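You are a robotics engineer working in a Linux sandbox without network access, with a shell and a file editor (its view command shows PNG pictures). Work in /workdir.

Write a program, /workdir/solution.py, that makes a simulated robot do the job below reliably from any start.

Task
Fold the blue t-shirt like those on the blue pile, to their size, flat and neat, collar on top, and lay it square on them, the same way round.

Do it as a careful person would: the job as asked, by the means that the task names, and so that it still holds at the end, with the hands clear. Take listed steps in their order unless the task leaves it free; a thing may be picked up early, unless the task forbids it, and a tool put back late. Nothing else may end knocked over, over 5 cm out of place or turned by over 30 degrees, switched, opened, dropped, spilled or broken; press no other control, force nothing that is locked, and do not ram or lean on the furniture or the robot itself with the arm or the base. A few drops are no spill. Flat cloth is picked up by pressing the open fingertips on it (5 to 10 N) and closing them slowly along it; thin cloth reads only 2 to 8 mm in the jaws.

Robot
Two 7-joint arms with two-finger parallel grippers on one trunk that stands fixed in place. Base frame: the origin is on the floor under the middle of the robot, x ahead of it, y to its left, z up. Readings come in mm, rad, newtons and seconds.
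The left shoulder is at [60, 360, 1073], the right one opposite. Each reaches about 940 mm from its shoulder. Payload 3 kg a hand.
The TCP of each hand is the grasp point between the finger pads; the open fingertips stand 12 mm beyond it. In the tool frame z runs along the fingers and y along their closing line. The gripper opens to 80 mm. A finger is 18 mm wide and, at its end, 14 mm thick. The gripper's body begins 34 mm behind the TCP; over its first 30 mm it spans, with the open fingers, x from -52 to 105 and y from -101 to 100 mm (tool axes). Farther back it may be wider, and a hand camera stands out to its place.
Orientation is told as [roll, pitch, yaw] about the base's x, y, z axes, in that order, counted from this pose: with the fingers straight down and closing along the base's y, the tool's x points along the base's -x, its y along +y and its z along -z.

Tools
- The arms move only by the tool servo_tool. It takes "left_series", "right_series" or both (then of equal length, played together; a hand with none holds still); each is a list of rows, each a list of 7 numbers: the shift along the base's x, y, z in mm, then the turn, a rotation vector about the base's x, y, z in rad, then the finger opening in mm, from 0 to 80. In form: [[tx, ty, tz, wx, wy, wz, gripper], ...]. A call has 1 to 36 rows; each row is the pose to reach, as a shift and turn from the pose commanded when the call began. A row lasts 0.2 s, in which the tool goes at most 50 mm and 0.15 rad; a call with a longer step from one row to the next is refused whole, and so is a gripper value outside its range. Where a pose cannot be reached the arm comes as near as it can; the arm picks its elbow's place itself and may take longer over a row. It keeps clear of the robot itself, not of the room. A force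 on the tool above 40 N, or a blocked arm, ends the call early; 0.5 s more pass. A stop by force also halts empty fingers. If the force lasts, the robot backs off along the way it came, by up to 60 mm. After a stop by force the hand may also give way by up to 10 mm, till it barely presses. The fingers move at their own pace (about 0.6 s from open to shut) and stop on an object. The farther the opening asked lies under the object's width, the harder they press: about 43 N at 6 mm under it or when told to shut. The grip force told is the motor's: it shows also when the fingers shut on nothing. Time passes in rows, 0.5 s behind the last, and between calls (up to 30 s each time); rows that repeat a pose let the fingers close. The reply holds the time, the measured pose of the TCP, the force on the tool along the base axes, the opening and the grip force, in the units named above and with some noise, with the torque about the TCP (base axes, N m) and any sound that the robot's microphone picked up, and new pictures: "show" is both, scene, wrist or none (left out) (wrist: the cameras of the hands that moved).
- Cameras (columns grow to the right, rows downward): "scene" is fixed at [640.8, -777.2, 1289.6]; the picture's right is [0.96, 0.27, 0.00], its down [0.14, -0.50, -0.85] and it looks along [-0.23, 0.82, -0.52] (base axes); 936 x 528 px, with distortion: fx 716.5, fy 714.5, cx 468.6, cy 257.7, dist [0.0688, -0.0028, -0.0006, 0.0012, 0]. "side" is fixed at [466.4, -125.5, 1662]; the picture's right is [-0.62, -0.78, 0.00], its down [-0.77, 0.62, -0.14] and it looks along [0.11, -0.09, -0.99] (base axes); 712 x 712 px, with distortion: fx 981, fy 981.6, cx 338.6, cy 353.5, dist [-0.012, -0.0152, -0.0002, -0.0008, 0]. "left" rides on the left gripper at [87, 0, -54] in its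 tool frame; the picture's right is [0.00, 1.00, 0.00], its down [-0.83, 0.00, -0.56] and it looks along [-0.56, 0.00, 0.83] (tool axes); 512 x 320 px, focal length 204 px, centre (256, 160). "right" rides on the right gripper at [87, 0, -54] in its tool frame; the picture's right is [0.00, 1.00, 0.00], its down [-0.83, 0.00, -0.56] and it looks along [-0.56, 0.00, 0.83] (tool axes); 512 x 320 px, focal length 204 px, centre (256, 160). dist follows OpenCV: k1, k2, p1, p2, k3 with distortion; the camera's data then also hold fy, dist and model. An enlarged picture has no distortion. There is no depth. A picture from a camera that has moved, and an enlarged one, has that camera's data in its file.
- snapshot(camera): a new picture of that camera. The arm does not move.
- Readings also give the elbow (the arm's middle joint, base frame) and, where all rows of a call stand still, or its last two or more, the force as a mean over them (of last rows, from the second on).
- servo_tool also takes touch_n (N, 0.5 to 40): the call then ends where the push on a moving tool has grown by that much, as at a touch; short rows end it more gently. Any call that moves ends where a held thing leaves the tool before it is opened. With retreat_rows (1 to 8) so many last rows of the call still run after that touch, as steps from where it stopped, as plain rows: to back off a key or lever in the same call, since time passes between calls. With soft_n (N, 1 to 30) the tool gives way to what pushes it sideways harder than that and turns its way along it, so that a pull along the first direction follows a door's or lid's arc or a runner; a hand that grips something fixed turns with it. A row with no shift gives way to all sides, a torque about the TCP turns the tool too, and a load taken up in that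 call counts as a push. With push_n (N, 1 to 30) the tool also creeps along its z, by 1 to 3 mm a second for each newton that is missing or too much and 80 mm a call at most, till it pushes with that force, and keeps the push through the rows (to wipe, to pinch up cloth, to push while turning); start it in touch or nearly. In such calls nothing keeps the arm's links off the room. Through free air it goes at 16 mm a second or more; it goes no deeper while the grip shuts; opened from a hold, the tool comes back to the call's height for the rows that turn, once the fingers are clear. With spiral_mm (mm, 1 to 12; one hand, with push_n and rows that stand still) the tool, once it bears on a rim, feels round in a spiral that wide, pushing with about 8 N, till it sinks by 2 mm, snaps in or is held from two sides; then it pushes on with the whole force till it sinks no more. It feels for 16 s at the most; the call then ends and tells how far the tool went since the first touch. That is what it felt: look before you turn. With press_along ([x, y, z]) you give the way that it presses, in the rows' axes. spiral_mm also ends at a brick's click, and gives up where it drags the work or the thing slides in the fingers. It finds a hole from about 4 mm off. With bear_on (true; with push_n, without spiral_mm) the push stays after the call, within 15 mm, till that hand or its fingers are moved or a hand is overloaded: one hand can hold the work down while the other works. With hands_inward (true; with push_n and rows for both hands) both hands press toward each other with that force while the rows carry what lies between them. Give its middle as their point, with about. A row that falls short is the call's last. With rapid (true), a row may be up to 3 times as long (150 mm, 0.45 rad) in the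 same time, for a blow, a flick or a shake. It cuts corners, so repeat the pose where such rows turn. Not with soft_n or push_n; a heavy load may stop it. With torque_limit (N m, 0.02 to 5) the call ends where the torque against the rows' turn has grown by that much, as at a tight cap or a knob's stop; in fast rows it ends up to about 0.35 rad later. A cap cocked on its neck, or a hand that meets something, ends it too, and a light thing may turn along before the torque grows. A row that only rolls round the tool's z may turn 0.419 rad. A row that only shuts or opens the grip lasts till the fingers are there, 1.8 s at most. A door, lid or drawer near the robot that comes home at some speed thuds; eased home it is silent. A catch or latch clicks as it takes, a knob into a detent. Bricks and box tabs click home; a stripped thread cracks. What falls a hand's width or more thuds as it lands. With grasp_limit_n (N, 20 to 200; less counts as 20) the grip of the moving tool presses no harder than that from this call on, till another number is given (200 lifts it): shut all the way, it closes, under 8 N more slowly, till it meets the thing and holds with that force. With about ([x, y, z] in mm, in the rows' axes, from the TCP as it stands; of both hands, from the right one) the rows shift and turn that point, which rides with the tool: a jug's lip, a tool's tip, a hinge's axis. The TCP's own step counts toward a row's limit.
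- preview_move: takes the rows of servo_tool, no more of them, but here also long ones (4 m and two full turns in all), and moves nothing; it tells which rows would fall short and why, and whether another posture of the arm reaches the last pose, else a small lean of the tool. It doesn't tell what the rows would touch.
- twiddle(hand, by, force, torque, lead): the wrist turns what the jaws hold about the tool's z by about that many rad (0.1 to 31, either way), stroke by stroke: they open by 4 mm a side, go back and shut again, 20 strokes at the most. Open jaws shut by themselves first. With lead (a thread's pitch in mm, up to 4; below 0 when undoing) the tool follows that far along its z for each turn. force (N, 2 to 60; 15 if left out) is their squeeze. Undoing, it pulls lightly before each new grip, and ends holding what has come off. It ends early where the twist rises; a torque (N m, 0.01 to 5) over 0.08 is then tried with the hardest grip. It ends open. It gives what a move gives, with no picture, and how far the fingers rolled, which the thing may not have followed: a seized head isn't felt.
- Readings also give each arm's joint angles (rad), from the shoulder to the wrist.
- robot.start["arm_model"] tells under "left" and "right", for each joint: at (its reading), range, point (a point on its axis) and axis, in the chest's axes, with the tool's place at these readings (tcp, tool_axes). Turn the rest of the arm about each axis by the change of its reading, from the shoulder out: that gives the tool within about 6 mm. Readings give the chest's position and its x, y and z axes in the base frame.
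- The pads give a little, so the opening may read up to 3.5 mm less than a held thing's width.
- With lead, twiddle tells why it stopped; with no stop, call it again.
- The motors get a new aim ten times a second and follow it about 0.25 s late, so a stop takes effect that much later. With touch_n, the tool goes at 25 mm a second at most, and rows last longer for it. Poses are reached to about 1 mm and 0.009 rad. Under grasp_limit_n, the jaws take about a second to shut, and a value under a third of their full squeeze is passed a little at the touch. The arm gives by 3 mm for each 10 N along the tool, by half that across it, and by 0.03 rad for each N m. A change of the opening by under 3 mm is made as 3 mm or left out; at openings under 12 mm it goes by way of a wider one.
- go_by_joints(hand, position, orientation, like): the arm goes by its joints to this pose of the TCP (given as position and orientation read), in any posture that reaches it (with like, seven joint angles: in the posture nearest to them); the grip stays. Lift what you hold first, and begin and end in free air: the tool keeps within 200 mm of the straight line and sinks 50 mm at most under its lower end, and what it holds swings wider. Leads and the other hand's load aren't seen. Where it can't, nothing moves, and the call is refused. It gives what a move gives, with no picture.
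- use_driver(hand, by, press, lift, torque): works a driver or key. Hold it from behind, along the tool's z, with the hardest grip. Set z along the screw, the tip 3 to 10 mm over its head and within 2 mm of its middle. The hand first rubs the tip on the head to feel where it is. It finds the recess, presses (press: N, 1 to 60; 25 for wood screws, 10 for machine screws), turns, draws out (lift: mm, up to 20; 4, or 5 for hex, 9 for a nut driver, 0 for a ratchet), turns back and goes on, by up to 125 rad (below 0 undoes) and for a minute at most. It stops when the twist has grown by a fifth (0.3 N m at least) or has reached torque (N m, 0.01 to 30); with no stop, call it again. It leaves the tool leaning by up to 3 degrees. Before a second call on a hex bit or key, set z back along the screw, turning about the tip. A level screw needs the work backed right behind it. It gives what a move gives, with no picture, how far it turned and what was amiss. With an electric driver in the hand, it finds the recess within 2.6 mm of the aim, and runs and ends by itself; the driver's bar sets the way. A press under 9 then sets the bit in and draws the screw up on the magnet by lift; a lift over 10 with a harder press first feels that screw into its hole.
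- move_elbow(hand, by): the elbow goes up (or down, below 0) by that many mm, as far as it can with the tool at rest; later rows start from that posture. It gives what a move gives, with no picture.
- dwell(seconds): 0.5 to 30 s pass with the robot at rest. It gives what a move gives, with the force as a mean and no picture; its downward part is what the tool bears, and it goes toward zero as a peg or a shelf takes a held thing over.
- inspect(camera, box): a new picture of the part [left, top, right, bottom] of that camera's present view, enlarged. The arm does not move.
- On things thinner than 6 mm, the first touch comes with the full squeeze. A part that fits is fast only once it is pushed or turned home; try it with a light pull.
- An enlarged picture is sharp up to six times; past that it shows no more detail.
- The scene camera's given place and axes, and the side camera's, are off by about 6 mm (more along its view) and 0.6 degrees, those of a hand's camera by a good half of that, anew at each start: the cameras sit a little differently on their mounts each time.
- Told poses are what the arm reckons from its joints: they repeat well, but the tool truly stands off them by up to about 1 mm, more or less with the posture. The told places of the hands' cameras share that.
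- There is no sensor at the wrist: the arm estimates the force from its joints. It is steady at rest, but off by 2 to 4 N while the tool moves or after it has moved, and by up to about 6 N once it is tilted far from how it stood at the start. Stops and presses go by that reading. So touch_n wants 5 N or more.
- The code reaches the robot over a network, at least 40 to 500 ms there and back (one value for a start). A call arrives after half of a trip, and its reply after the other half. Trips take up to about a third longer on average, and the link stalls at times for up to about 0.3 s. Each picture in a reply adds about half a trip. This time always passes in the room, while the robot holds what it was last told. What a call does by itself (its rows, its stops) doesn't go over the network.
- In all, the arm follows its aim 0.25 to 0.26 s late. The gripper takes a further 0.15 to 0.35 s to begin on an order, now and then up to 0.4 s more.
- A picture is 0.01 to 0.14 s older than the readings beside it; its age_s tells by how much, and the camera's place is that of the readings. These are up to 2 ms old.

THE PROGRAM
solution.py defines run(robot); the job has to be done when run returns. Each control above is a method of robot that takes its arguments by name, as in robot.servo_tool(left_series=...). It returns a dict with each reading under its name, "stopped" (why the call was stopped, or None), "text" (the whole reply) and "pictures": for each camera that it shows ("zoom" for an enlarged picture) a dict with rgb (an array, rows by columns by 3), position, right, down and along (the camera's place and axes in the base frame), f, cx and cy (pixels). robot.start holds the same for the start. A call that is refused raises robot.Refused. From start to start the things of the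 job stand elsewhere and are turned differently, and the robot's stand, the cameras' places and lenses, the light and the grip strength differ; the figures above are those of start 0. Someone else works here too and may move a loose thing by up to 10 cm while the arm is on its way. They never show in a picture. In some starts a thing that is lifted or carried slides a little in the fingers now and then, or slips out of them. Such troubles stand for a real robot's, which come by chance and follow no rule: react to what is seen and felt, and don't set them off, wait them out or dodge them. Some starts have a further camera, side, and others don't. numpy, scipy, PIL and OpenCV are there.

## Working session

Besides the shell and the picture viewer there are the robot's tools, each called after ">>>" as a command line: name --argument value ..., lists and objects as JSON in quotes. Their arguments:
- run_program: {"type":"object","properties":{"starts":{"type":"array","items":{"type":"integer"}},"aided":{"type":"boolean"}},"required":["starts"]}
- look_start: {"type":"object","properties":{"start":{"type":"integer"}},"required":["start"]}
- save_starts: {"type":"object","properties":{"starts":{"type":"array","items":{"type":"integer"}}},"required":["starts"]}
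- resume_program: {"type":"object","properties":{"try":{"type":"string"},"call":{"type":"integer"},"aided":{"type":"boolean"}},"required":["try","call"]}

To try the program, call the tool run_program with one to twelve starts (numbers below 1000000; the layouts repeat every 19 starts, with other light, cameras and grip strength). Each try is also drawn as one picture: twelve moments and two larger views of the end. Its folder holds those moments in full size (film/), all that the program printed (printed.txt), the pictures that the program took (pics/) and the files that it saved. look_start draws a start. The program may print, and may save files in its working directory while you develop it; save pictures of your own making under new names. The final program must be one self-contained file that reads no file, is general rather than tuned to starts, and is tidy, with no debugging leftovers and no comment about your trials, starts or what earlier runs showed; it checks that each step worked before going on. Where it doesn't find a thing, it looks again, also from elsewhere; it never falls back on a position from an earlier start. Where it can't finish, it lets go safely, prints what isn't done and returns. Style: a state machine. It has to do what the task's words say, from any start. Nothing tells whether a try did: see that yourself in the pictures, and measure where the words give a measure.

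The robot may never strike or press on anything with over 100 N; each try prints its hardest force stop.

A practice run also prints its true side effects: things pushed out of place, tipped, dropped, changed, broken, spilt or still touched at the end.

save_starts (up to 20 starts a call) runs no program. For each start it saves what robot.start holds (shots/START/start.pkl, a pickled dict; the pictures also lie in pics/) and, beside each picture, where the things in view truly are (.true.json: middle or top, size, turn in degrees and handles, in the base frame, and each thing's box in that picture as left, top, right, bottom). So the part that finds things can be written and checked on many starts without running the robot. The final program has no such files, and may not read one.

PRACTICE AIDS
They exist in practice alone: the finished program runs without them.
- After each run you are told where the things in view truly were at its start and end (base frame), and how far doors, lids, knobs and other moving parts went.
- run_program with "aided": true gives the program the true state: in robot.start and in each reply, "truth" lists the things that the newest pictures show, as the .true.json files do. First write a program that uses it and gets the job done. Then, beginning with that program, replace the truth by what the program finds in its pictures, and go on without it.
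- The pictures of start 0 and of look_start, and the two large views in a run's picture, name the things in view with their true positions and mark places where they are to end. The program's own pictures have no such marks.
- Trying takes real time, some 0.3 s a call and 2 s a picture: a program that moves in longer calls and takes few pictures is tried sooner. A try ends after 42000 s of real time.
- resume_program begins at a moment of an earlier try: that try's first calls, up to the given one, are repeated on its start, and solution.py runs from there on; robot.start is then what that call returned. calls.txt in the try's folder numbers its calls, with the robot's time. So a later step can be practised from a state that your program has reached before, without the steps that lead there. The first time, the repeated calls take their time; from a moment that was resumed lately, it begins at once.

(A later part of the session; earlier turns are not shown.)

>>> run_program --starts '[8,1,4,13,17,7]' --aided true

```text
start 8: the program ran to its end; ended at 31 s after 36 calls; force stops 0; side effects: club tee is still touched; picture: runs/005_start8/film.png
truly, at the start (base frame, mm): blue t-shirt middle [568.0, -89.0, 762.0], its own corners (two of the hem, then the upper outer ends) [[525.0, -124.0, 743.0], [571.0, -83.0, 742.0], [616.0, -141.0, 741.0], [497.0, 11.0, 742.0]], the middle of its top edge [604.0, -44.0, 742.0], 22% lying open; folded blue t-shirt middle [525.0, 198.0, 771.0], turned -86.0 degrees; folded blue t-shirt middle [537.0, 204.0, 750.0], turned -89.0 degrees; wing strut middle [690.0, 425.0, 792.0], turned -90.0 degrees; blue pilot middle [578.0, 422.0, 758.0], turned -90.0 degrees; wing strut middle [690.0, 463.0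, 792.0], turned -90.0 degrees; yellow cloth middle [606.0, -417.0, 761.0], its own corners [[540.0, -356.0, 741.0], [494.0, -418.0, 761.0], [712.0, -494.0, 743.0], [651.0, -305.0, 743.0]], 24% lying open; wooden propeller middle [644.0, 482.0, 768.0], turned -90.0 degrees; wing strut middle [690.0, 501.0, 792.0], turned -90.0 degrees; strut block middle [668.0, 482.0, 755.0], turned -90.0 degrees; brass sleeve middle [578.0, 482.0, 762.0], turned -90.0 degrees; red pilot middle [438.0, 422.0, 758.0], turned -90.0 degrees; wing thumb nut middle [508.0, 472.0, 746.0], turned -90.0 degrees; wing strut middle [690.0, 539.0, 792.0], turned -90.0 degrees; brass sleeve middle [578.0, 532.0, 762.0], turned -90.0 degrees
truly, at the end (base frame, mm): blue t-shirt middle [567.0, -65.0, 760.0], its own corners (two of the hem, then the upper outer ends) [[527.0, -113.0, 741.0], [572.0, -66.0, 742.0], [618.0, -133.0, 741.0], [488.0, 26.0, 741.0]], the middle of its top edge [603.0, -21.0, 742.0], 22% lying open; folded blue t-shirt middle [525.0, 198.0, 771.0], turned -86.0 degrees; folded blue t-shirt middle [537.0, 204.0, 750.0], turned -89.0 degrees; red pilot middle [438.0, 422.0, 758.0], turned -90.0 degrees; yellow cloth middle [606.0, -417.0, 761.0], its own corners [[540.0, -356.0, 741.0], [494.0, -418.0, 761.0], [712.0, -494.0, 743.0], [651.0, -305.0, 743.0]], 24% lying open; blue pilot middle [578.0, 422.0, 758.0], turned -90.0 degrees; wing thumb nut middle [508.0, 472.0, 746.0], turned -90.0 degrees; brass sleeve middle [578.0, 482.0, 762.0], turned -90.0 degrees; red tail fin middle [428.0, 512.0, 768.0], turned -82.0 degrees; wing strut middle [690.0, 425.0, 792.0], turned -90.0 degrees; wooden propeller middle [644.0, 482.0, 768.0], turned -90.0 degrees; wing thumb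 nut middle [508.0, 532.0, 746.0], turned -90.0 degrees; wing strut middle [690.0, 463.0, 792.0], turned -90.0 degrees; brass sleeve middle [578.0, 532.0, 762.0], turned -90.0 degrees; wing strut middle [690.0, 501.0, 792.0], turned -90.0 degrees; strut block middle [668.0, 482.0, 755.0], turned -90.0 degrees
 -1.834] [-126.1, 133.9, 1218.9] | L [447.5, 13.2, 1036.4] 60.1 [-5.1, -4.8, -0.7] R [567.9, -90.2, 1300.7] 80.1 [0.7, 0.8, -1.4] 
      ['left hand out of reach, approached as far as the arm can: row 1 (row 1: joint 5 at its end (1 is at the shoulder); short by 11.0 mm and 0.0 rad)', "left joints allow a turn about the tool's z of: [2.094, -4.014]"]
[6 real, 12.7 sim] a [-0.88, -0.761, 0.934, 2.541, 0.642, 1.199, -0.365] [-4.9, 177.0, 1335.8] | L [450.3, 299.9, 1050.0] 80.1 [0.0, -0.2, -2.9] R [400.2, -399.2, 1099.8] 80.1 [1.6, 0.8, -0.6] 
      ["left joints allow a turn about the tool's z of: [3.665, -2.793]", "right joints allow a turn about the tool's z of: [3.142, -4.538]"]
1.57 650 ['every row is in reach']
1.57 700 ['every row is in reach']
1.57 750 ['left hand would fall short: row 1 (row 1: the arm is stretched; short by 27.0 mm and 0.035 rad; no clear posture reaches the last pose from here; it does with the tool turned by [-0.297, -0.436, 0.0] rad about the base axes)']
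1.57 800 ['left hand would fall short: row 1 (row 1: the arm is stretched; short by 74.0 mm and 0.087 rad; no clear posture reaches the last pose from here)']
1.57 850 ['left hand would fall short: row 1 (row 1: the arm is stretched; short by 120.0 mm and 0.105 rad; no clear posture reaches the last pose from here)']
1.3 650 ['every row is in reach']
1.3 700 ['every row is in reach']
1.3 750 ['every row is in reach']
1.3 800 ['left hand would fall short: row 1 (row 1: the arm is stretched; short by 16.0 mm and 0.017 rad; no clear posture reaches the last pose from here; it does with the tool turned by [-0.279, -0.436, 0.0] rad about the base axes)']
1.3 850 ['left hand would fall short: row 1 (row 1: the arm is stretched; short by 67.0 mm and 0.07 rad; no clear posture reaches the last pose from here)']
1.05 650 ['every row is in reach']
1.05 700 ['every row is in reach']
1.05 750 ['every row is in reach']
1.05 800 ['every row is in reach']
1.05 850 ['left hand would fall short: row 1 (row 1: the arm is stretched; short by 22.0 mm and 0.035 rad; no clear posture reaches the last pose from here)']
0.8 650 ['every row is in reach']
0.8 700 ['every row is in reach']
0.8 750 ['every row is in reach']
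0.8 800 ['every row is in reach']
0.8 850 ['every row is in reach']
dict_keys(['stopped', 'text', 'every row is in reach', 'truth', 'pictures'])
[87 real, 31.3 sim] end | L [450.0, 299.8, 1050.2] 80.1 [-0.3, -0.9, -1.5] R [568.3, -100.2, 800.6] 80.1 [0.8, 1.1, -0.8] 
1798849336.9614375

start 1: the program ran to its end; ended at 39 s after 36 calls; force stops 0; side effects: club tee is still touched; picture: runs/005_start1/film.png
truly, at the start (base frame, mm): blue t-shirt middle [570.0, -127.0, 762.0], its own corners (two of the hem, then the upper outer ends) [[517.0, -144.0, 743.0], [575.0, -122.0, 742.0], [595.0, -193.0, 741.0], [542.0, -7.0, 741.0]], the middle of its top edge [621.0, -98.0, 742.0], 22% lying open; yellow cloth middle [606.0, -517.0, 761.0], its own corners [[540.0, -456.0, 741.0], [494.0, -518.0, 761.0], [712.0, -594.0, 743.0], [651.0, -405.0, 743.0]], 24% lying open; folded blue t-shirt middle [610.0, 154.0, 771.0], turned -74.0 degrees; folded blue t-shirt middle [620.0, 165.0, 750.0], turned -76.0 degrees
truly, at the end (base frame, mm): blue t-shirt middle [568.0, -119.0, 760.0], its own corners (two of the hem, then the upper outer ends) [[513.0, -137.0, 742.0], [575.0, -117.0, 742.0], [597.0, -196.0, 741.0], [538.0, 0.0, 741.0]], the middle of its top edge [621.0, -92.0, 742.0], 22% lying open; folded blue t-shirt middle [610.0, 154.0, 771.0], turned -74.0 degrees; folded blue t-shirt middle [620.0, 165.0, 750.0], turned -76.0 degrees; red pilot middle [438.0, 322.0, 758.0], turned -90.0 degrees; wing thumb nut middle [508.0, 372.0, 746.0], turned -90.0 degrees; red tail fin middle [428.0, 412.0, 768.0], turned -82.0 degrees; blue pilot middle [578.0, 322.0, 758.0], turned -90.0 degrees; brass sleeve middle [578.0, 382.0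, 762.0], turned -90.0 degrees; wing thumb nut middle [508.0, 432.0, 746.0], turned -90.0 degrees; brass sleeve middle [578.0, 432.0, 762.0], turned -90.0 degrees; wooden propeller middle [644.0, 382.0, 768.0], turned -90.0 degrees; wing strut middle [690.0, 325.0, 792.0], turned -90.0 degrees; wing strut middle [690.0, 363.0, 792.0], turned -90.0 degrees; wing strut middle [690.0, 401.0, 792.0], turned -90.0 degrees; strut block middle [668.0, 382.0, 755.0], turned -90.0 degrees; wing strut middle [690.0, 439.0, 792.0], turned -90.0 degrees
 as the arm can: row 1 (row 1: the arm would meet the robot's body; short by 33.0 mm and 0.122 rad)", "left joints allow a turn about the tool's z of: [0.0, -1.222]"]
[5 real, 11.8 sim] grasp [2.505, -0.738, -1.667, 2.182, -1.635, 0.634, 1.36] [284.0, 423.9, 1301.0] | L [515.2, -71.6, 1027.9] 0.0 [-1.8, -0.2, 0.8] R [567.6, -89.4, 1299.9] 80.0 [-0.2, 1.4, 1.4] 
      ["left joints allow a turn about the tool's z of: [4.887, -0.698]"]
[7 real, 14.8 sim] a [1.424, -1.065, -1.075, 2.508, -0.883, 1.417, 0.866] [94.1, 624.9, 1261.0] | L [449.5, 300.4, 1050.1] 80.0 [0.6, 0.7, 0.5] R [399.9, -399.9, 1100.4] 80.0 [0.0, 0.8, 0.7] 
      ["left joints allow a turn about the tool's z of: [4.712, -1.745]", "right joints allow a turn about the tool's z of: [3.142, -4.538]"]
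1.57 650 ['every row is in reach']
1.57 700 ['every row is in reach']
1.57 750 ['left hand would fall short: row 1 (row 1: the arm is stretched; short by 25.0 mm and 0.035 rad; no clear posture reaches the last pose from here; it does with the tool turned by [-0.297, -0.436, 0.0] rad about the base axes)']
1.57 800 ['left hand would fall short: row 1 (row 1: the arm is stretched; short by 72.0 mm and 0.07 rad; no clear posture reaches the last pose from here)']
1.57 850 ['left hand would fall short: row 1 (row 1: the arm is stretched; short by 118.0 mm and 0.105 rad; no clear posture reaches the last pose from here)']
1.3 650 ['every row is in reach']
1.3 700 ['every row is in reach']
1.3 750 ['every row is in reach']
1.3 800 ['left hand would fall short: row 1 (row 1: the arm is stretched; short by 15.0 mm and 0.017 rad; no clear posture reaches the last pose from here)']
1.3 850 ['left hand would fall short: row 1 (row 1: the arm is stretched; short by 66.0 mm and 0.07 rad; no clear posture reaches the last pose from here)']
1.05 650 ['every row is in reach']
1.05 700 ['every row is in reach']
1.05 750 ['every row is in reach']
1.05 800 ['every row is in reach']
1.05 850 ['left hand would fall short: row 1 (row 1: the arm is stretched; short by 21.0 mm and 0.017 rad; no clear posture reaches the last pose from here)']
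0.8 650 ['every row is in reach']
0.8 700 ['every row is in reach']
0.8 750 ['every row is in reach']
0.8 800 ['every row is in reach']
0.8 850 ['every row is in reach']
dict_keys(['stopped', 'text', 'every row is in reach', 'truth', 'pictures'])
[94 real, 38.5 sim] end | L [449.6, 300.2, 1050.4] 80.0 [0.0, 0.4, -0.9] R [567.9, -100.7, 799.7] 80.0 [0.0, 0.0, 0.6] 
1798849344.2458274

start 4: the program ran to its end; ended at 28 s after 36 calls; force stops 0; side effects: none; picture: runs/005_start4/film.png
truly, at the start (base frame, mm): blue t-shirt middle [628.0, -112.0, 762.0], its own corners (two of the hem, then the upper outer ends) [[592.0, -155.0, 743.0], [629.0, -105.0, 742.0], [684.0, -155.0, 741.0], [540.0, -26.0, 741.0]], the middle of its top edge [655.0, -61.0, 742.0], 22% lying open; folded blue t-shirt middle [589.0, 157.0, 771.0], turned -79.0 degrees; folded blue t-shirt middle [600.0, 169.0, 750.0], turned -81.0 degrees; yellow cloth middle [656.0, -467.0, 761.0], its own corners [[590.0, -406.0, 741.0], [544.0, -468.0, 761.0], [762.0, -544.0, 743.0], [701.0, -355.0, 743.0]], 24% lying open; red pilot middle [488.0, 372.0, 758.0], turned -90.0 degrees; blue pilot middle [628.0, 372.0, 758.0], turned -90.0 degrees; wing thumb nut middle [558.0, 422.0, 746.0], turned -90.0 degrees
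truly, at the end (base frame, mm): blue t-shirt middle [628.0, -112.0, 762.0], its own corners (two of the hem, then the upper outer ends) [[592.0, -155.0, 743.0], [629.0, -105.0, 742.0], [684.0, -155.0, 741.0], [540.0, -26.0, 741.0]], the middle of its top edge [655.0, -61.0, 742.0], 22% lying open; folded blue t-shirt middle [589.0, 157.0, 771.0], turned -79.0 degrees; folded blue t-shirt middle [600.0, 169.0, 750.0], turned -81.0 degrees; red pilot middle [488.0, 372.0, 758.0], turned -90.0 degrees; red tail fin middle [478.0, 462.0, 768.0], turned -82.0 degrees; wing thumb nut middle [558.0, 422.0, 746.0], turned -90.0 degrees; blue pilot middle [628.0, 372.0, 758.0], turned -90.0 degrees; brass sleeve middle [628.0, 432.0, 762.0], turned -90.0 degrees; wing thumb nut middle [558.0, 482.0, 746.0], turned -90.0 degrees; yellow cloth middle [656.0, -467.0, 761.0], its own corners [[590.0, -406.0, 741.0], [544.0, -468.0, 761.0], [762.0, -544.0, 743.0], [701.0, -355.0, 743.0]], 24% lying open; brass sleeve middle [628.0, 482.0, 762.0], turned -90.0 degrees; wooden propeller middle [694.0, 432.0, 768.0], turned -90.0 degrees; wing strut middle [740.0, 375.0, 792.0], turned -90.0 degrees; wing strut middle [740.0, 413.0, 792.0], turned -90.0 degrees; black engine middle [453.0, 582.0, 757.0], turned -96.0 degrees; wing strut middle [740.0, 451.0, 792.0], turned -90.0 degrees
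871, -1.651] [-141.0, 120.0, 1166.1] | L [448.2, 13.2, 1036.4] 60.1 [1.1, -1.0, 2.1] R [567.8, -89.1, 1300.2] 80.1 [-1.2, -0.1, 0.5] 
      ['left hand out of reach, approached as far as the arm can: row 1 (row 1: joint 5 at its end (1 is at the shoulder); short by 10.0 mm and 0.0 rad)', "left joints allow a turn about the tool's z of: [2.269, -3.84]"]
[6 real, 12.1 sim] a [-1.0, -0.887, 1.014, 2.525, 0.757, 1.292, -0.471] [2.2, 139.0, 1306.9] | L [449.9, 299.9, 1050.2] 80.1 [0.0, -2.5, -0.3] R [399.5, -399.9, 1099.7] 80.1 [-1.5, 0.9, -0.2] 
      ["left joints allow a turn about the tool's z of: [3.665, -2.793]", "right joints allow a turn about the tool's z of: [3.142, -4.538]"]
1.57 650 ['every row is in reach']
1.57 700 ['every row is in reach']
1.57 750 ['left hand would fall short: row 1 (row 1: the arm is stretched; short by 25.0 mm and 0.017 rad; no clear posture reaches the last pose from here; it does with the tool turned by [-0.297, -0.436, 0.0] rad about the base axes)']
1.57 800 ['left hand would fall short: row 1 (row 1: the arm is stretched; short by 72.0 mm and 0.07 rad; no clear posture reaches the last pose from here)']
1.57 850 ['left hand would fall short: row 1 (row 1: the arm is stretched; short by 119.0 mm and 0.105 rad; no clear posture reaches the last pose from here)']
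1.3 650 ['every row is in reach']
1.3 700 ['every row is in reach']
1.3 750 ['every row is in reach']
1.3 800 ['left hand would fall short: row 1 (row 1: the arm is stretched; short by 16.0 mm and 0.017 rad; no clear posture reaches the last pose from here; it does with the tool turned by [-0.279, -0.454, 0.0] rad about the base axes)']
1.3 850 ['left hand would fall short: row 1 (row 1: the arm is stretched; short by 66.0 mm and 0.07 rad; no clear posture reaches the last pose from here)']
1.05 650 ['every row is in reach']
1.05 700 ['every row is in reach']
1.05 750 ['every row is in reach']
1.05 800 ['every row is in reach']
1.05 850 ['left hand would fall short: row 1 (row 1: the arm is stretched; short by 22.0 mm and 0.035 rad; no clear posture reaches the last pose from here)']
0.8 650 ['every row is in reach']
0.8 700 ['every row is in reach']
0.8 750 ['every row is in reach']
0.8 800 ['every row is in reach']
0.8 850 ['every row is in reach']
dict_keys(['stopped', 'text', 'every row is in reach', 'truth', 'pictures'])
[34 real, 27.9 sim] end | L [450.4, 299.3, 1049.8] 80.1 [-0.3, 2.7, 0.7] R [568.2, -100.4, 799.3] 80.1 [-0.8, -1.1, -1.1] 
1798849284.3421886

start 13: the program ran to its end; ended at 34 s after 36 calls; force stops 0; side effects: none; picture: runs/005_start13/film.png
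truly, at the start (base frame, mm): blue t-shirt middle [658.0, -213.0, 762.0], its own corners (two of the hem, then the upper outer ends) [[605.0, -231.0, 743.0], [662.0, -208.0, 742.0], [685.0, -278.0, 741.0], [625.0, -94.0, 742.0]], the middle of its top edge [707.0, -182.0, 742.0], 22% lying open; folded blue t-shirt middle [533.0, 159.0, 771.0], turned -83.0 degrees; folded blue t-shirt middle [545.0, 168.0, 750.0], turned -86.0 degrees; blue pilot middle [628.0, 322.0, 758.0], turned -90.0 degrees; wing strut middle [740.0, 325.0, 792.0], turned -90.0 degrees; red pilot middle [488.0, 322.0, 758.0], turned -90.0 degrees; yellow cloth middle [656.0, -517.0, 761.0], its own corners [[590.0, -456.0, 741.0], [544.0, -518.0, 761.0], [762.0, -594.0, 743.0], [701.0, -405.0, 743.0]], 24% lying open; wing strut middle [740.0, 363.0, 792.0], turned -90.0 degrees; brass sleeve middle [628.0, 382.0, 762.0], turned -90.0 degrees; wing thumb nut middle [558.0, 372.0, 746.0], turned -90.0 degrees; wooden propeller middle [694.0, 382.0, 768.0], turned -90.0 degrees; strut block middle [718.0, 382.0, 755.0], turned -90.0 degrees; wing strut middle [740.0, 401.0, 792.0], turned -90.0 degrees; brass sleeve middle [628.0, 432.0, 762.0], turned -90.0 degrees; red tail fin middle [478.0, 412.0, 768.0], turned -82.0 degrees; wing thumb nut middle [558.0, 432.0, 746.0], turned -90.0 degrees
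truly, at the end (base frame, mm): blue t-shirt middle [658.0, -213.0, 762.0], its own corners (two of the hem, then the upper outer ends) [[605.0, -231.0, 743.0], [662.0, -208.0, 742.0], [685.0, -278.0, 741.0], [625.0, -94.0, 742.0]], the middle of its top edge [707.0, -182.0, 742.0], 22% lying open; folded blue t-shirt middle [533.0, 159.0, 771.0], turned -83.0 degrees; folded blue t-shirt middle [545.0, 168.0, 750.0], turned -86.0 degrees; red pilot middle [488.0, 322.0, 758.0], turned -90.0 degrees; red tail fin middle [478.0, 412.0, 768.0], turned -82.0 degrees; wing thumb nut middle [558.0, 372.0, 746.0], turned -90.0 degrees; blue pilot middle [628.0, 322.0, 758.0], turned -90.0 degrees; wing thumb nut middle [558.0, 432.0, 746.0], turned -90.0 degrees; brass sleeve middle [628.0, 382.0, 762.0], turned -90.0 degrees; brass sleeve middle [628.0, 432.0, 762.0], turned -90.0 degrees; black engine middle [453.0, 532.0, 757.0], turned -96.0 degrees; wooden propeller middle [694.0, 382.0, 768.0], turned -90.0 degrees; wing strut middle [740.0, 325.0, 792.0], turned -90.0 degrees; wing strut middle [740.0, 363.0, 792.0], turned -90.0 degrees; wing strut middle [740.0, 401.0, 792.0], turned -90.0 degrees; strut block middle [718.0, 382.0, 755.0], turned -90.0 degrees
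-4.014]"]
[4 real, 9.0 sim] grasp [-0.611, -1.265, 1.511, 2.672, 2.852, 0.874, -1.672] [-138.2, 121.0, 1172.9] | L [448.5, 11.6, 1037.3] 60.1 [0.1, -0.4, -0.4] R [567.3, -89.2, 1299.6] 80.1 [-1.2, 0.2, 0.4] 
      ['left hand out of reach, approached as far as the arm can: row 1 (row 1: joint 5 at its end (1 is at the shoulder); short by 10.0 mm and 0.0 rad)', "left joints allow a turn about the tool's z of: [2.269, -4.014]"]
[6 real, 12.3 sim] a [-0.988, -0.881, 1.007, 2.532, 0.75, 1.278, -0.457] [-1.2, 141.1, 1307.9] | L [449.3, 300.2, 1049.6] 80.1 [-0.4, -0.7, -0.8] R [400.4, -399.6, 1099.9] 80.1 [-1.1, -0.1, 1.1] 
      ["left joints allow a turn about the tool's z of: [3.665, -2.793]", "right joints allow a turn about the tool's z of: [3.142, -4.538]"]
1.57 650 ['every row is in reach']
1.57 700 ['every row is in reach']
1.57 750 ['left hand would fall short: row 1 (row 1: the arm is stretched; short by 28.0 mm and 0.035 rad; no clear posture reaches the last pose from here; it does with the tool turned by [-0.297, -0.436, 0.0] rad about the base axes)']
1.57 800 ['left hand would fall short: row 1 (row 1: the arm is stretched; short by 74.0 mm and 0.087 rad; no clear posture reaches the last pose from here)']
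1.57 850 ['left hand would fall short: row 1 (row 1: the arm is stretched; short by 121.0 mm and 0.105 rad; no clear posture reaches the last pose from here)']
1.3 650 ['every row is in reach']
1.3 700 ['every row is in reach']
1.3 750 ['every row is in reach']
1.3 800 ['left hand would fall short: row 1 (row 1: the arm is stretched; short by 18.0 mm and 0.017 rad; no clear posture reaches the last pose from here)']
1.3 850 ['left hand would fall short: row 1 (row 1: the arm is stretched; short by 68.0 mm and 0.07 rad; no clear posture reaches the last pose from here)']
1.05 650 ['every row is in reach']
1.05 700 ['every row is in reach']
1.05 750 ['every row is in reach']
1.05 800 ['every row is in reach']
1.05 850 ['left hand would fall short: row 1 (row 1: the arm is stretched; short by 23.0 mm and 0.035 rad; no clear posture reaches the last pose from here)']
0.8 650 ['every row is in reach']
0.8 700 ['every row is in reach']
0.8 750 ['every row is in reach']
0.8 800 ['every row is in reach']
0.8 850 ['every row is in reach']
dict_keys(['stopped', 'text', 'every row is in reach', 'truth', 'pictures'])
[19 real, 33.8 sim] end | L [450.1, 300.0, 1049.6] 80.1 [-0.8, -0.5, 0.4] R [568.1, -101.1, 799.4] 80.1 [-0.1, 0.7, -0.9] 
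1798849269.1859374

start 17: the program ran to its end; ended at 33 s after 36 calls; force stops 0; side effects: none; picture: runs/005_start17/film.png
truly, at the start (base frame, mm): blue t-shirt middle [636.0, -92.0, 762.0], its own corners (two of the hem, then the upper outer ends) [[583.0, -108.0, 743.0], [641.0, -87.0, 742.0], [660.0, -158.0, 741.0], [609.0, 28.0, 741.0]], the middle of its top edge [687.0, -64.0, 742.0], 22% lying open; folded blue t-shirt middle [743.0, 128.0, 771.0], turned -81.0 degrees; folded blue t-shirt middle [754.0, 139.0, 750.0], turned -84.0 degrees; yellow cloth middle [706.0, -467.0, 761.0], its own corners [[640.0, -406.0, 741.0], [594.0, -468.0, 761.0], [812.0, -544.0, 743.0], [751.0, -355.0, 743.0]], 24% lying open; blue pilot middle [678.0, 372.0, 758.0], turned -90.0 degrees; wing strut middle [790.0, 375.0, 792.0], turned -90.0 degrees; red pilot middle [538.0, 372.0, 758.0], turned -90.0 degrees; wing strut middle [790.0, 413.0, 792.0], turned -90.0 degrees; brass sleeve middle [678.0, 432.0, 762.0], turned -90.0 degrees; wooden propeller middle [744.0, 432.0, 768.0], turned -90.0 degrees; wing thumb nut middle [608.0, 422.0, 746.0], turned -90.0 degrees; wing strut middle [790.0, 451.0, 792.0], turned -90.0 degrees; strut block middle [768.0, 432.0, 755.0], turned -90.0 degrees; brass sleeve middle [678.0, 482.0, 762.0], turned -90.0 degrees; red tail fin middle [528.0, 462.0, 768.0], turned -82.0 degrees; wing strut middle [790.0, 489.0, 792.0], turned -90.0 degrees
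truly, at the end (base frame, mm): blue t-shirt middle [636.0, -92.0, 762.0], its own corners (two of the hem, then the upper outer ends) [[583.0, -108.0, 743.0], [641.0, -87.0, 742.0], [660.0, -158.0, 741.0], [609.0, 28.0, 741.0]], the middle of its top edge [687.0, -64.0, 742.0], 22% lying open; folded blue t-shirt middle [743.0, 128.0, 771.0], turned -81.0 degrees; folded blue t-shirt middle [754.0, 139.0, 750.0], turned -84.0 degrees; red pilot middle [538.0, 372.0, 758.0], turned -90.0 degrees; red tail fin middle [528.0, 462.0, 768.0], turned -82.0 degrees; wing thumb nut middle [608.0, 422.0, 746.0], turned -90.0 degrees; blue pilot middle [678.0, 372.0, 758.0], turned -90.0 degrees; wing thumb nut middle [608.0, 482.0, 746.0], turned -90.0 degrees; brass sleeve middle [678.0, 432.0, 762.0], turned -90.0 degrees; yellow cloth middle [706.0, -467.0, 761.0], its own corners [[640.0, -406.0, 741.0], [594.0, -468.0, 761.0], [812.0, -544.0, 743.0], [751.0, -355.0, 743.0]], 24% lying open; brass sleeve middle [678.0, 482.0, 762.0], turned -90.0 degrees; black engine middle [503.0, 582.0, 757.0], turned -96.0 degrees; wooden propeller middle [744.0, 432.0, 768.0], turned -90.0 degrees; wing strut middle [790.0, 375.0, 792.0], turned -90.0 degrees; wing strut middle [790.0, 413.0, 792.0], turned -90.0 degrees
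, 0.871, -1.698] [-136.9, 121.0, 1177.0] | L [448.8, 12.3, 1036.4] 60.0 [-4.3, 2.5, 1.8] R [568.1, -89.6, 1300.0] 80.0 [0.8, 0.7, -0.8] 
      ['left hand out of reach, approached as far as the arm can: row 1 (row 1: joint 5 at its end (1 is at the shoulder); short by 10.0 mm and 0.0 rad)', "left joints allow a turn about the tool's z of: [2.094, -4.014]"]
[6 real, 12.2 sim] a [-0.983, -0.862, 1.002, 2.527, 0.735, 1.278, -0.445] [1.1, 146.1, 1311.9] | L [449.7, 300.3, 1049.4] 80.0 [-1.4, 1.3, 3.4] R [399.8, -399.5, 1099.9] 80.0 [0.5, 1.6, 0.2] 
      ["left joints allow a turn about the tool's z of: [3.665, -2.793]", "right joints allow a turn about the tool's z of: [3.142, -4.538]"]
1.57 650 ['every row is in reach']
1.57 700 ['every row is in reach']
1.57 750 ['left hand would fall short: row 1 (row 1: the arm is stretched; short by 25.0 mm and 0.035 rad; no clear posture reaches the last pose from here; it does with the tool turned by [-0.297, -0.436, 0.0] rad about the base axes)']
1.57 800 ['left hand would fall short: row 1 (row 1: the arm is stretched; short by 72.0 mm and 0.087 rad; no clear posture reaches the last pose from here)']
1.57 850 ['left hand would fall short: row 1 (row 1: the arm is stretched; short by 118.0 mm and 0.105 rad; no clear posture reaches the last pose from here)']
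1.3 650 ['every row is in reach']
1.3 700 ['every row is in reach']
1.3 750 ['every row is in reach']
1.3 800 ['left hand would fall short: row 1 (row 1: the arm is stretched; short by 15.0 mm and 0.017 rad; no clear posture reaches the last pose from here; it does with the tool turned by [-0.279, -0.436, 0.0] rad about the base axes)']
1.3 850 ['left hand would fall short: row 1 (row 1: the arm is stretched; short by 66.0 mm and 0.07 rad; no clear posture reaches the last pose from here)']
1.05 650 ['every row is in reach']
1.05 700 ['every row is in reach']
1.05 750 ['every row is in reach']
1.05 800 ['every row is in reach']
1.05 850 ['left hand would fall short: row 1 (row 1: the arm is stretched; short by 21.0 mm and 0.017 rad; no clear posture reaches the last pose from here)']
0.8 650 ['every row is in reach']
0.8 700 ['every row is in reach']
0.8 750 ['every row is in reach']
0.8 800 ['every row is in reach']
0.8 850 ['every row is in reach']
dict_keys(['stopped', 'text', 'every row is in reach', 'truth', 'pictures'])
[38 real, 32.8 sim] end | L [449.2, 299.8, 1049.9] 80.0 [0.0, 0.1, 1.8] R [568.3, -98.9, 799.4] 80.0 [0.1, -1.0, 0.2] 
1798849287.3650246

start 7: the program ran to its end; ended at 32 s after 36 calls; force stops 0; side effects: none; picture: runs/005_start7/film.png
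truly, at the start (base frame, mm): blue t-shirt middle [636.0, -189.0, 762.0], its own corners (two of the hem, then the upper outer ends) [[589.0, -219.0, 743.0], [639.0, -182.0, 742.0], [677.0, -245.0, 741.0], [577.0, -81.0, 742.0]], the middle of its top edge [677.0, -147.0, 742.0], 22% lying open; folded blue t-shirt middle [703.0, 115.0, 771.0], turned -75.0 degrees; folded blue t-shirt middle [713.0, 128.0, 750.0], turned -78.0 degrees; blue pilot middle [628.0, 272.0, 758.0], turned -90.0 degrees; red pilot middle [488.0, 272.0, 758.0], turned -90.0 degrees; wing strut middle [740.0, 275.0, 792.0], turned -90.0 degrees; wing thumb nut middle [558.0, 322.0, 746.0], turned -90.0 degrees; yellow cloth middle [656.0, -567.0, 761.0], its own corners [[590.0, -506.0, 741.0], [544.0, -568.0, 761.0], [762.0, -644.0, 743.0], [701.0, -455.0, 743.0]], 24% lying open; wing strut middle [740.0, 313.0, 792.0], turned -90.0 degrees; brass sleeve middle [628.0, 332.0, 762.0], turned -90.0 degrees; wooden propeller middle [694.0, 332.0, 768.0], turned -90.0 degrees
truly, at the end (base frame, mm): blue t-shirt middle [636.0, -189.0, 762.0], its own corners (two of the hem, then the upper outer ends) [[589.0, -219.0, 743.0], [639.0, -182.0, 742.0], [677.0, -245.0, 741.0], [577.0, -81.0, 742.0]], the middle of its top edge [677.0, -147.0, 742.0], 22% lying open; folded blue t-shirt middle [703.0, 115.0, 771.0], turned -75.0 degrees; folded blue t-shirt middle [713.0, 128.0, 750.0], turned -78.0 degrees; red pilot middle [488.0, 272.0, 758.0], turned -90.0 degrees; red tail fin middle [478.0, 362.0, 768.0], turned -82.0 degrees; wing thumb nut middle [558.0, 322.0, 746.0], turned -90.0 degrees; wing thumb nut middle [558.0, 382.0, 746.0], turned -90.0 degrees; brass sleeve middle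 [628.0, 332.0, 762.0], turned -90.0 degrees; blue pilot middle [628.0, 272.0, 758.0], turned -90.0 degrees; black engine middle [453.0, 482.0, 757.0], turned -96.0 degrees; brass sleeve middle [628.0, 382.0, 762.0], turned -90.0 degrees; wooden propeller middle [694.0, 332.0, 768.0], turned -90.0 degrees; wing strut middle [740.0, 313.0, 792.0], turned -90.0 degrees; wing strut middle [740.0, 275.0, 792.0], turned -90.0 degrees; wing strut middle [740.0, 351.0, 792.0], turned -90.0 degrees; wing strut middle [740.0, 389.0, 792.0], turned -90.0 degrees
, -1.827] [-125.9, 135.9, 1220.2] | L [446.9, 13.7, 1037.6] 60.1 [-0.7, -0.9, -2.6] R [567.5, -89.4, 1300.3] 79.9 [0.3, -1.0, 0.2] 
      ['left hand out of reach, approached as far as the arm can: row 1 (row 1: joint 5 at its end (1 is at the shoulder); short by 11.0 mm and 0.0 rad)', "left joints allow a turn about the tool's z of: [2.094, -4.014]"]
[6 real, 12.7 sim] a [-0.878, -0.763, 0.935, 2.541, 0.637, 1.197, -0.375] [-6.2, 176.9, 1335.1] | L [450.2, 299.6, 1049.5] 79.9 [-0.4, 0.4, 0.6] R [400.2, -400.1, 1099.5] 79.9 [0.3, -0.2, -0.2] 
      ["left joints allow a turn about the tool's z of: [3.665, -2.793]", "right joints allow a turn about the tool's z of: [3.142, -4.538]"]
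1.57 650 ['every row is in reach']
1.57 700 ['every row is in reach']
1.57 750 ['left hand would fall short: row 1 (row 1: the arm is stretched; short by 25.0 mm and 0.035 rad; no clear posture reaches the last pose from here; it does with the tool turned by [-0.297, -0.436, 0.0] rad about the base axes)']
1.57 800 ['left hand would fall short: row 1 (row 1: the arm is stretched; short by 71.0 mm and 0.07 rad; no clear posture reaches the last pose from here)']
1.57 850 ['left hand would fall short: row 1 (row 1: the arm is stretched; short by 118.0 mm and 0.105 rad; no clear posture reaches the last pose from here)']
1.3 650 ['every row is in reach']
1.3 700 ['every row is in reach']
1.3 750 ['every row is in reach']
1.3 800 ['left hand would fall short: row 1 (row 1: the arm is stretched; short by 13.0 mm and 0.017 rad; no clear posture reaches the last pose from here; it does with the tool turned by [-0.279, -0.454, 0.0] rad about the base axes)']
1.3 850 ['left hand would fall short: row 1 (row 1: the arm is stretched; short by 65.0 mm and 0.07 rad; no clear posture reaches the last pose from here)']
1.05 650 ['every row is in reach']
1.05 700 ['every row is in reach']
1.05 750 ['every row is in reach']
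1.05 800 ['every row is in reach']
1.05 850 ['left hand would fall short: row 1 (row 1: the arm is stretched; short by 20.0 mm and 0.017 rad; no clear posture reaches the last pose from here)']
0.8 650 ['every row is in reach']
0.8 700 ['every row is in reach']
0.8 750 ['every row is in reach']
0.8 800 ['every row is in reach']
0.8 850 ['every row is in reach']
dict_keys(['stopped', 'text', 'every row is in reach', 'truth', 'pictures'])
[18 real, 31.7 sim] end | L [450.1, 299.9, 1049.3] 79.9 [1.1, 1.3, -0.4] R [568.8, -100.2, 799.8] 79.9 [0.4, -0.5, -0.4] 
1798849266.7470467
```

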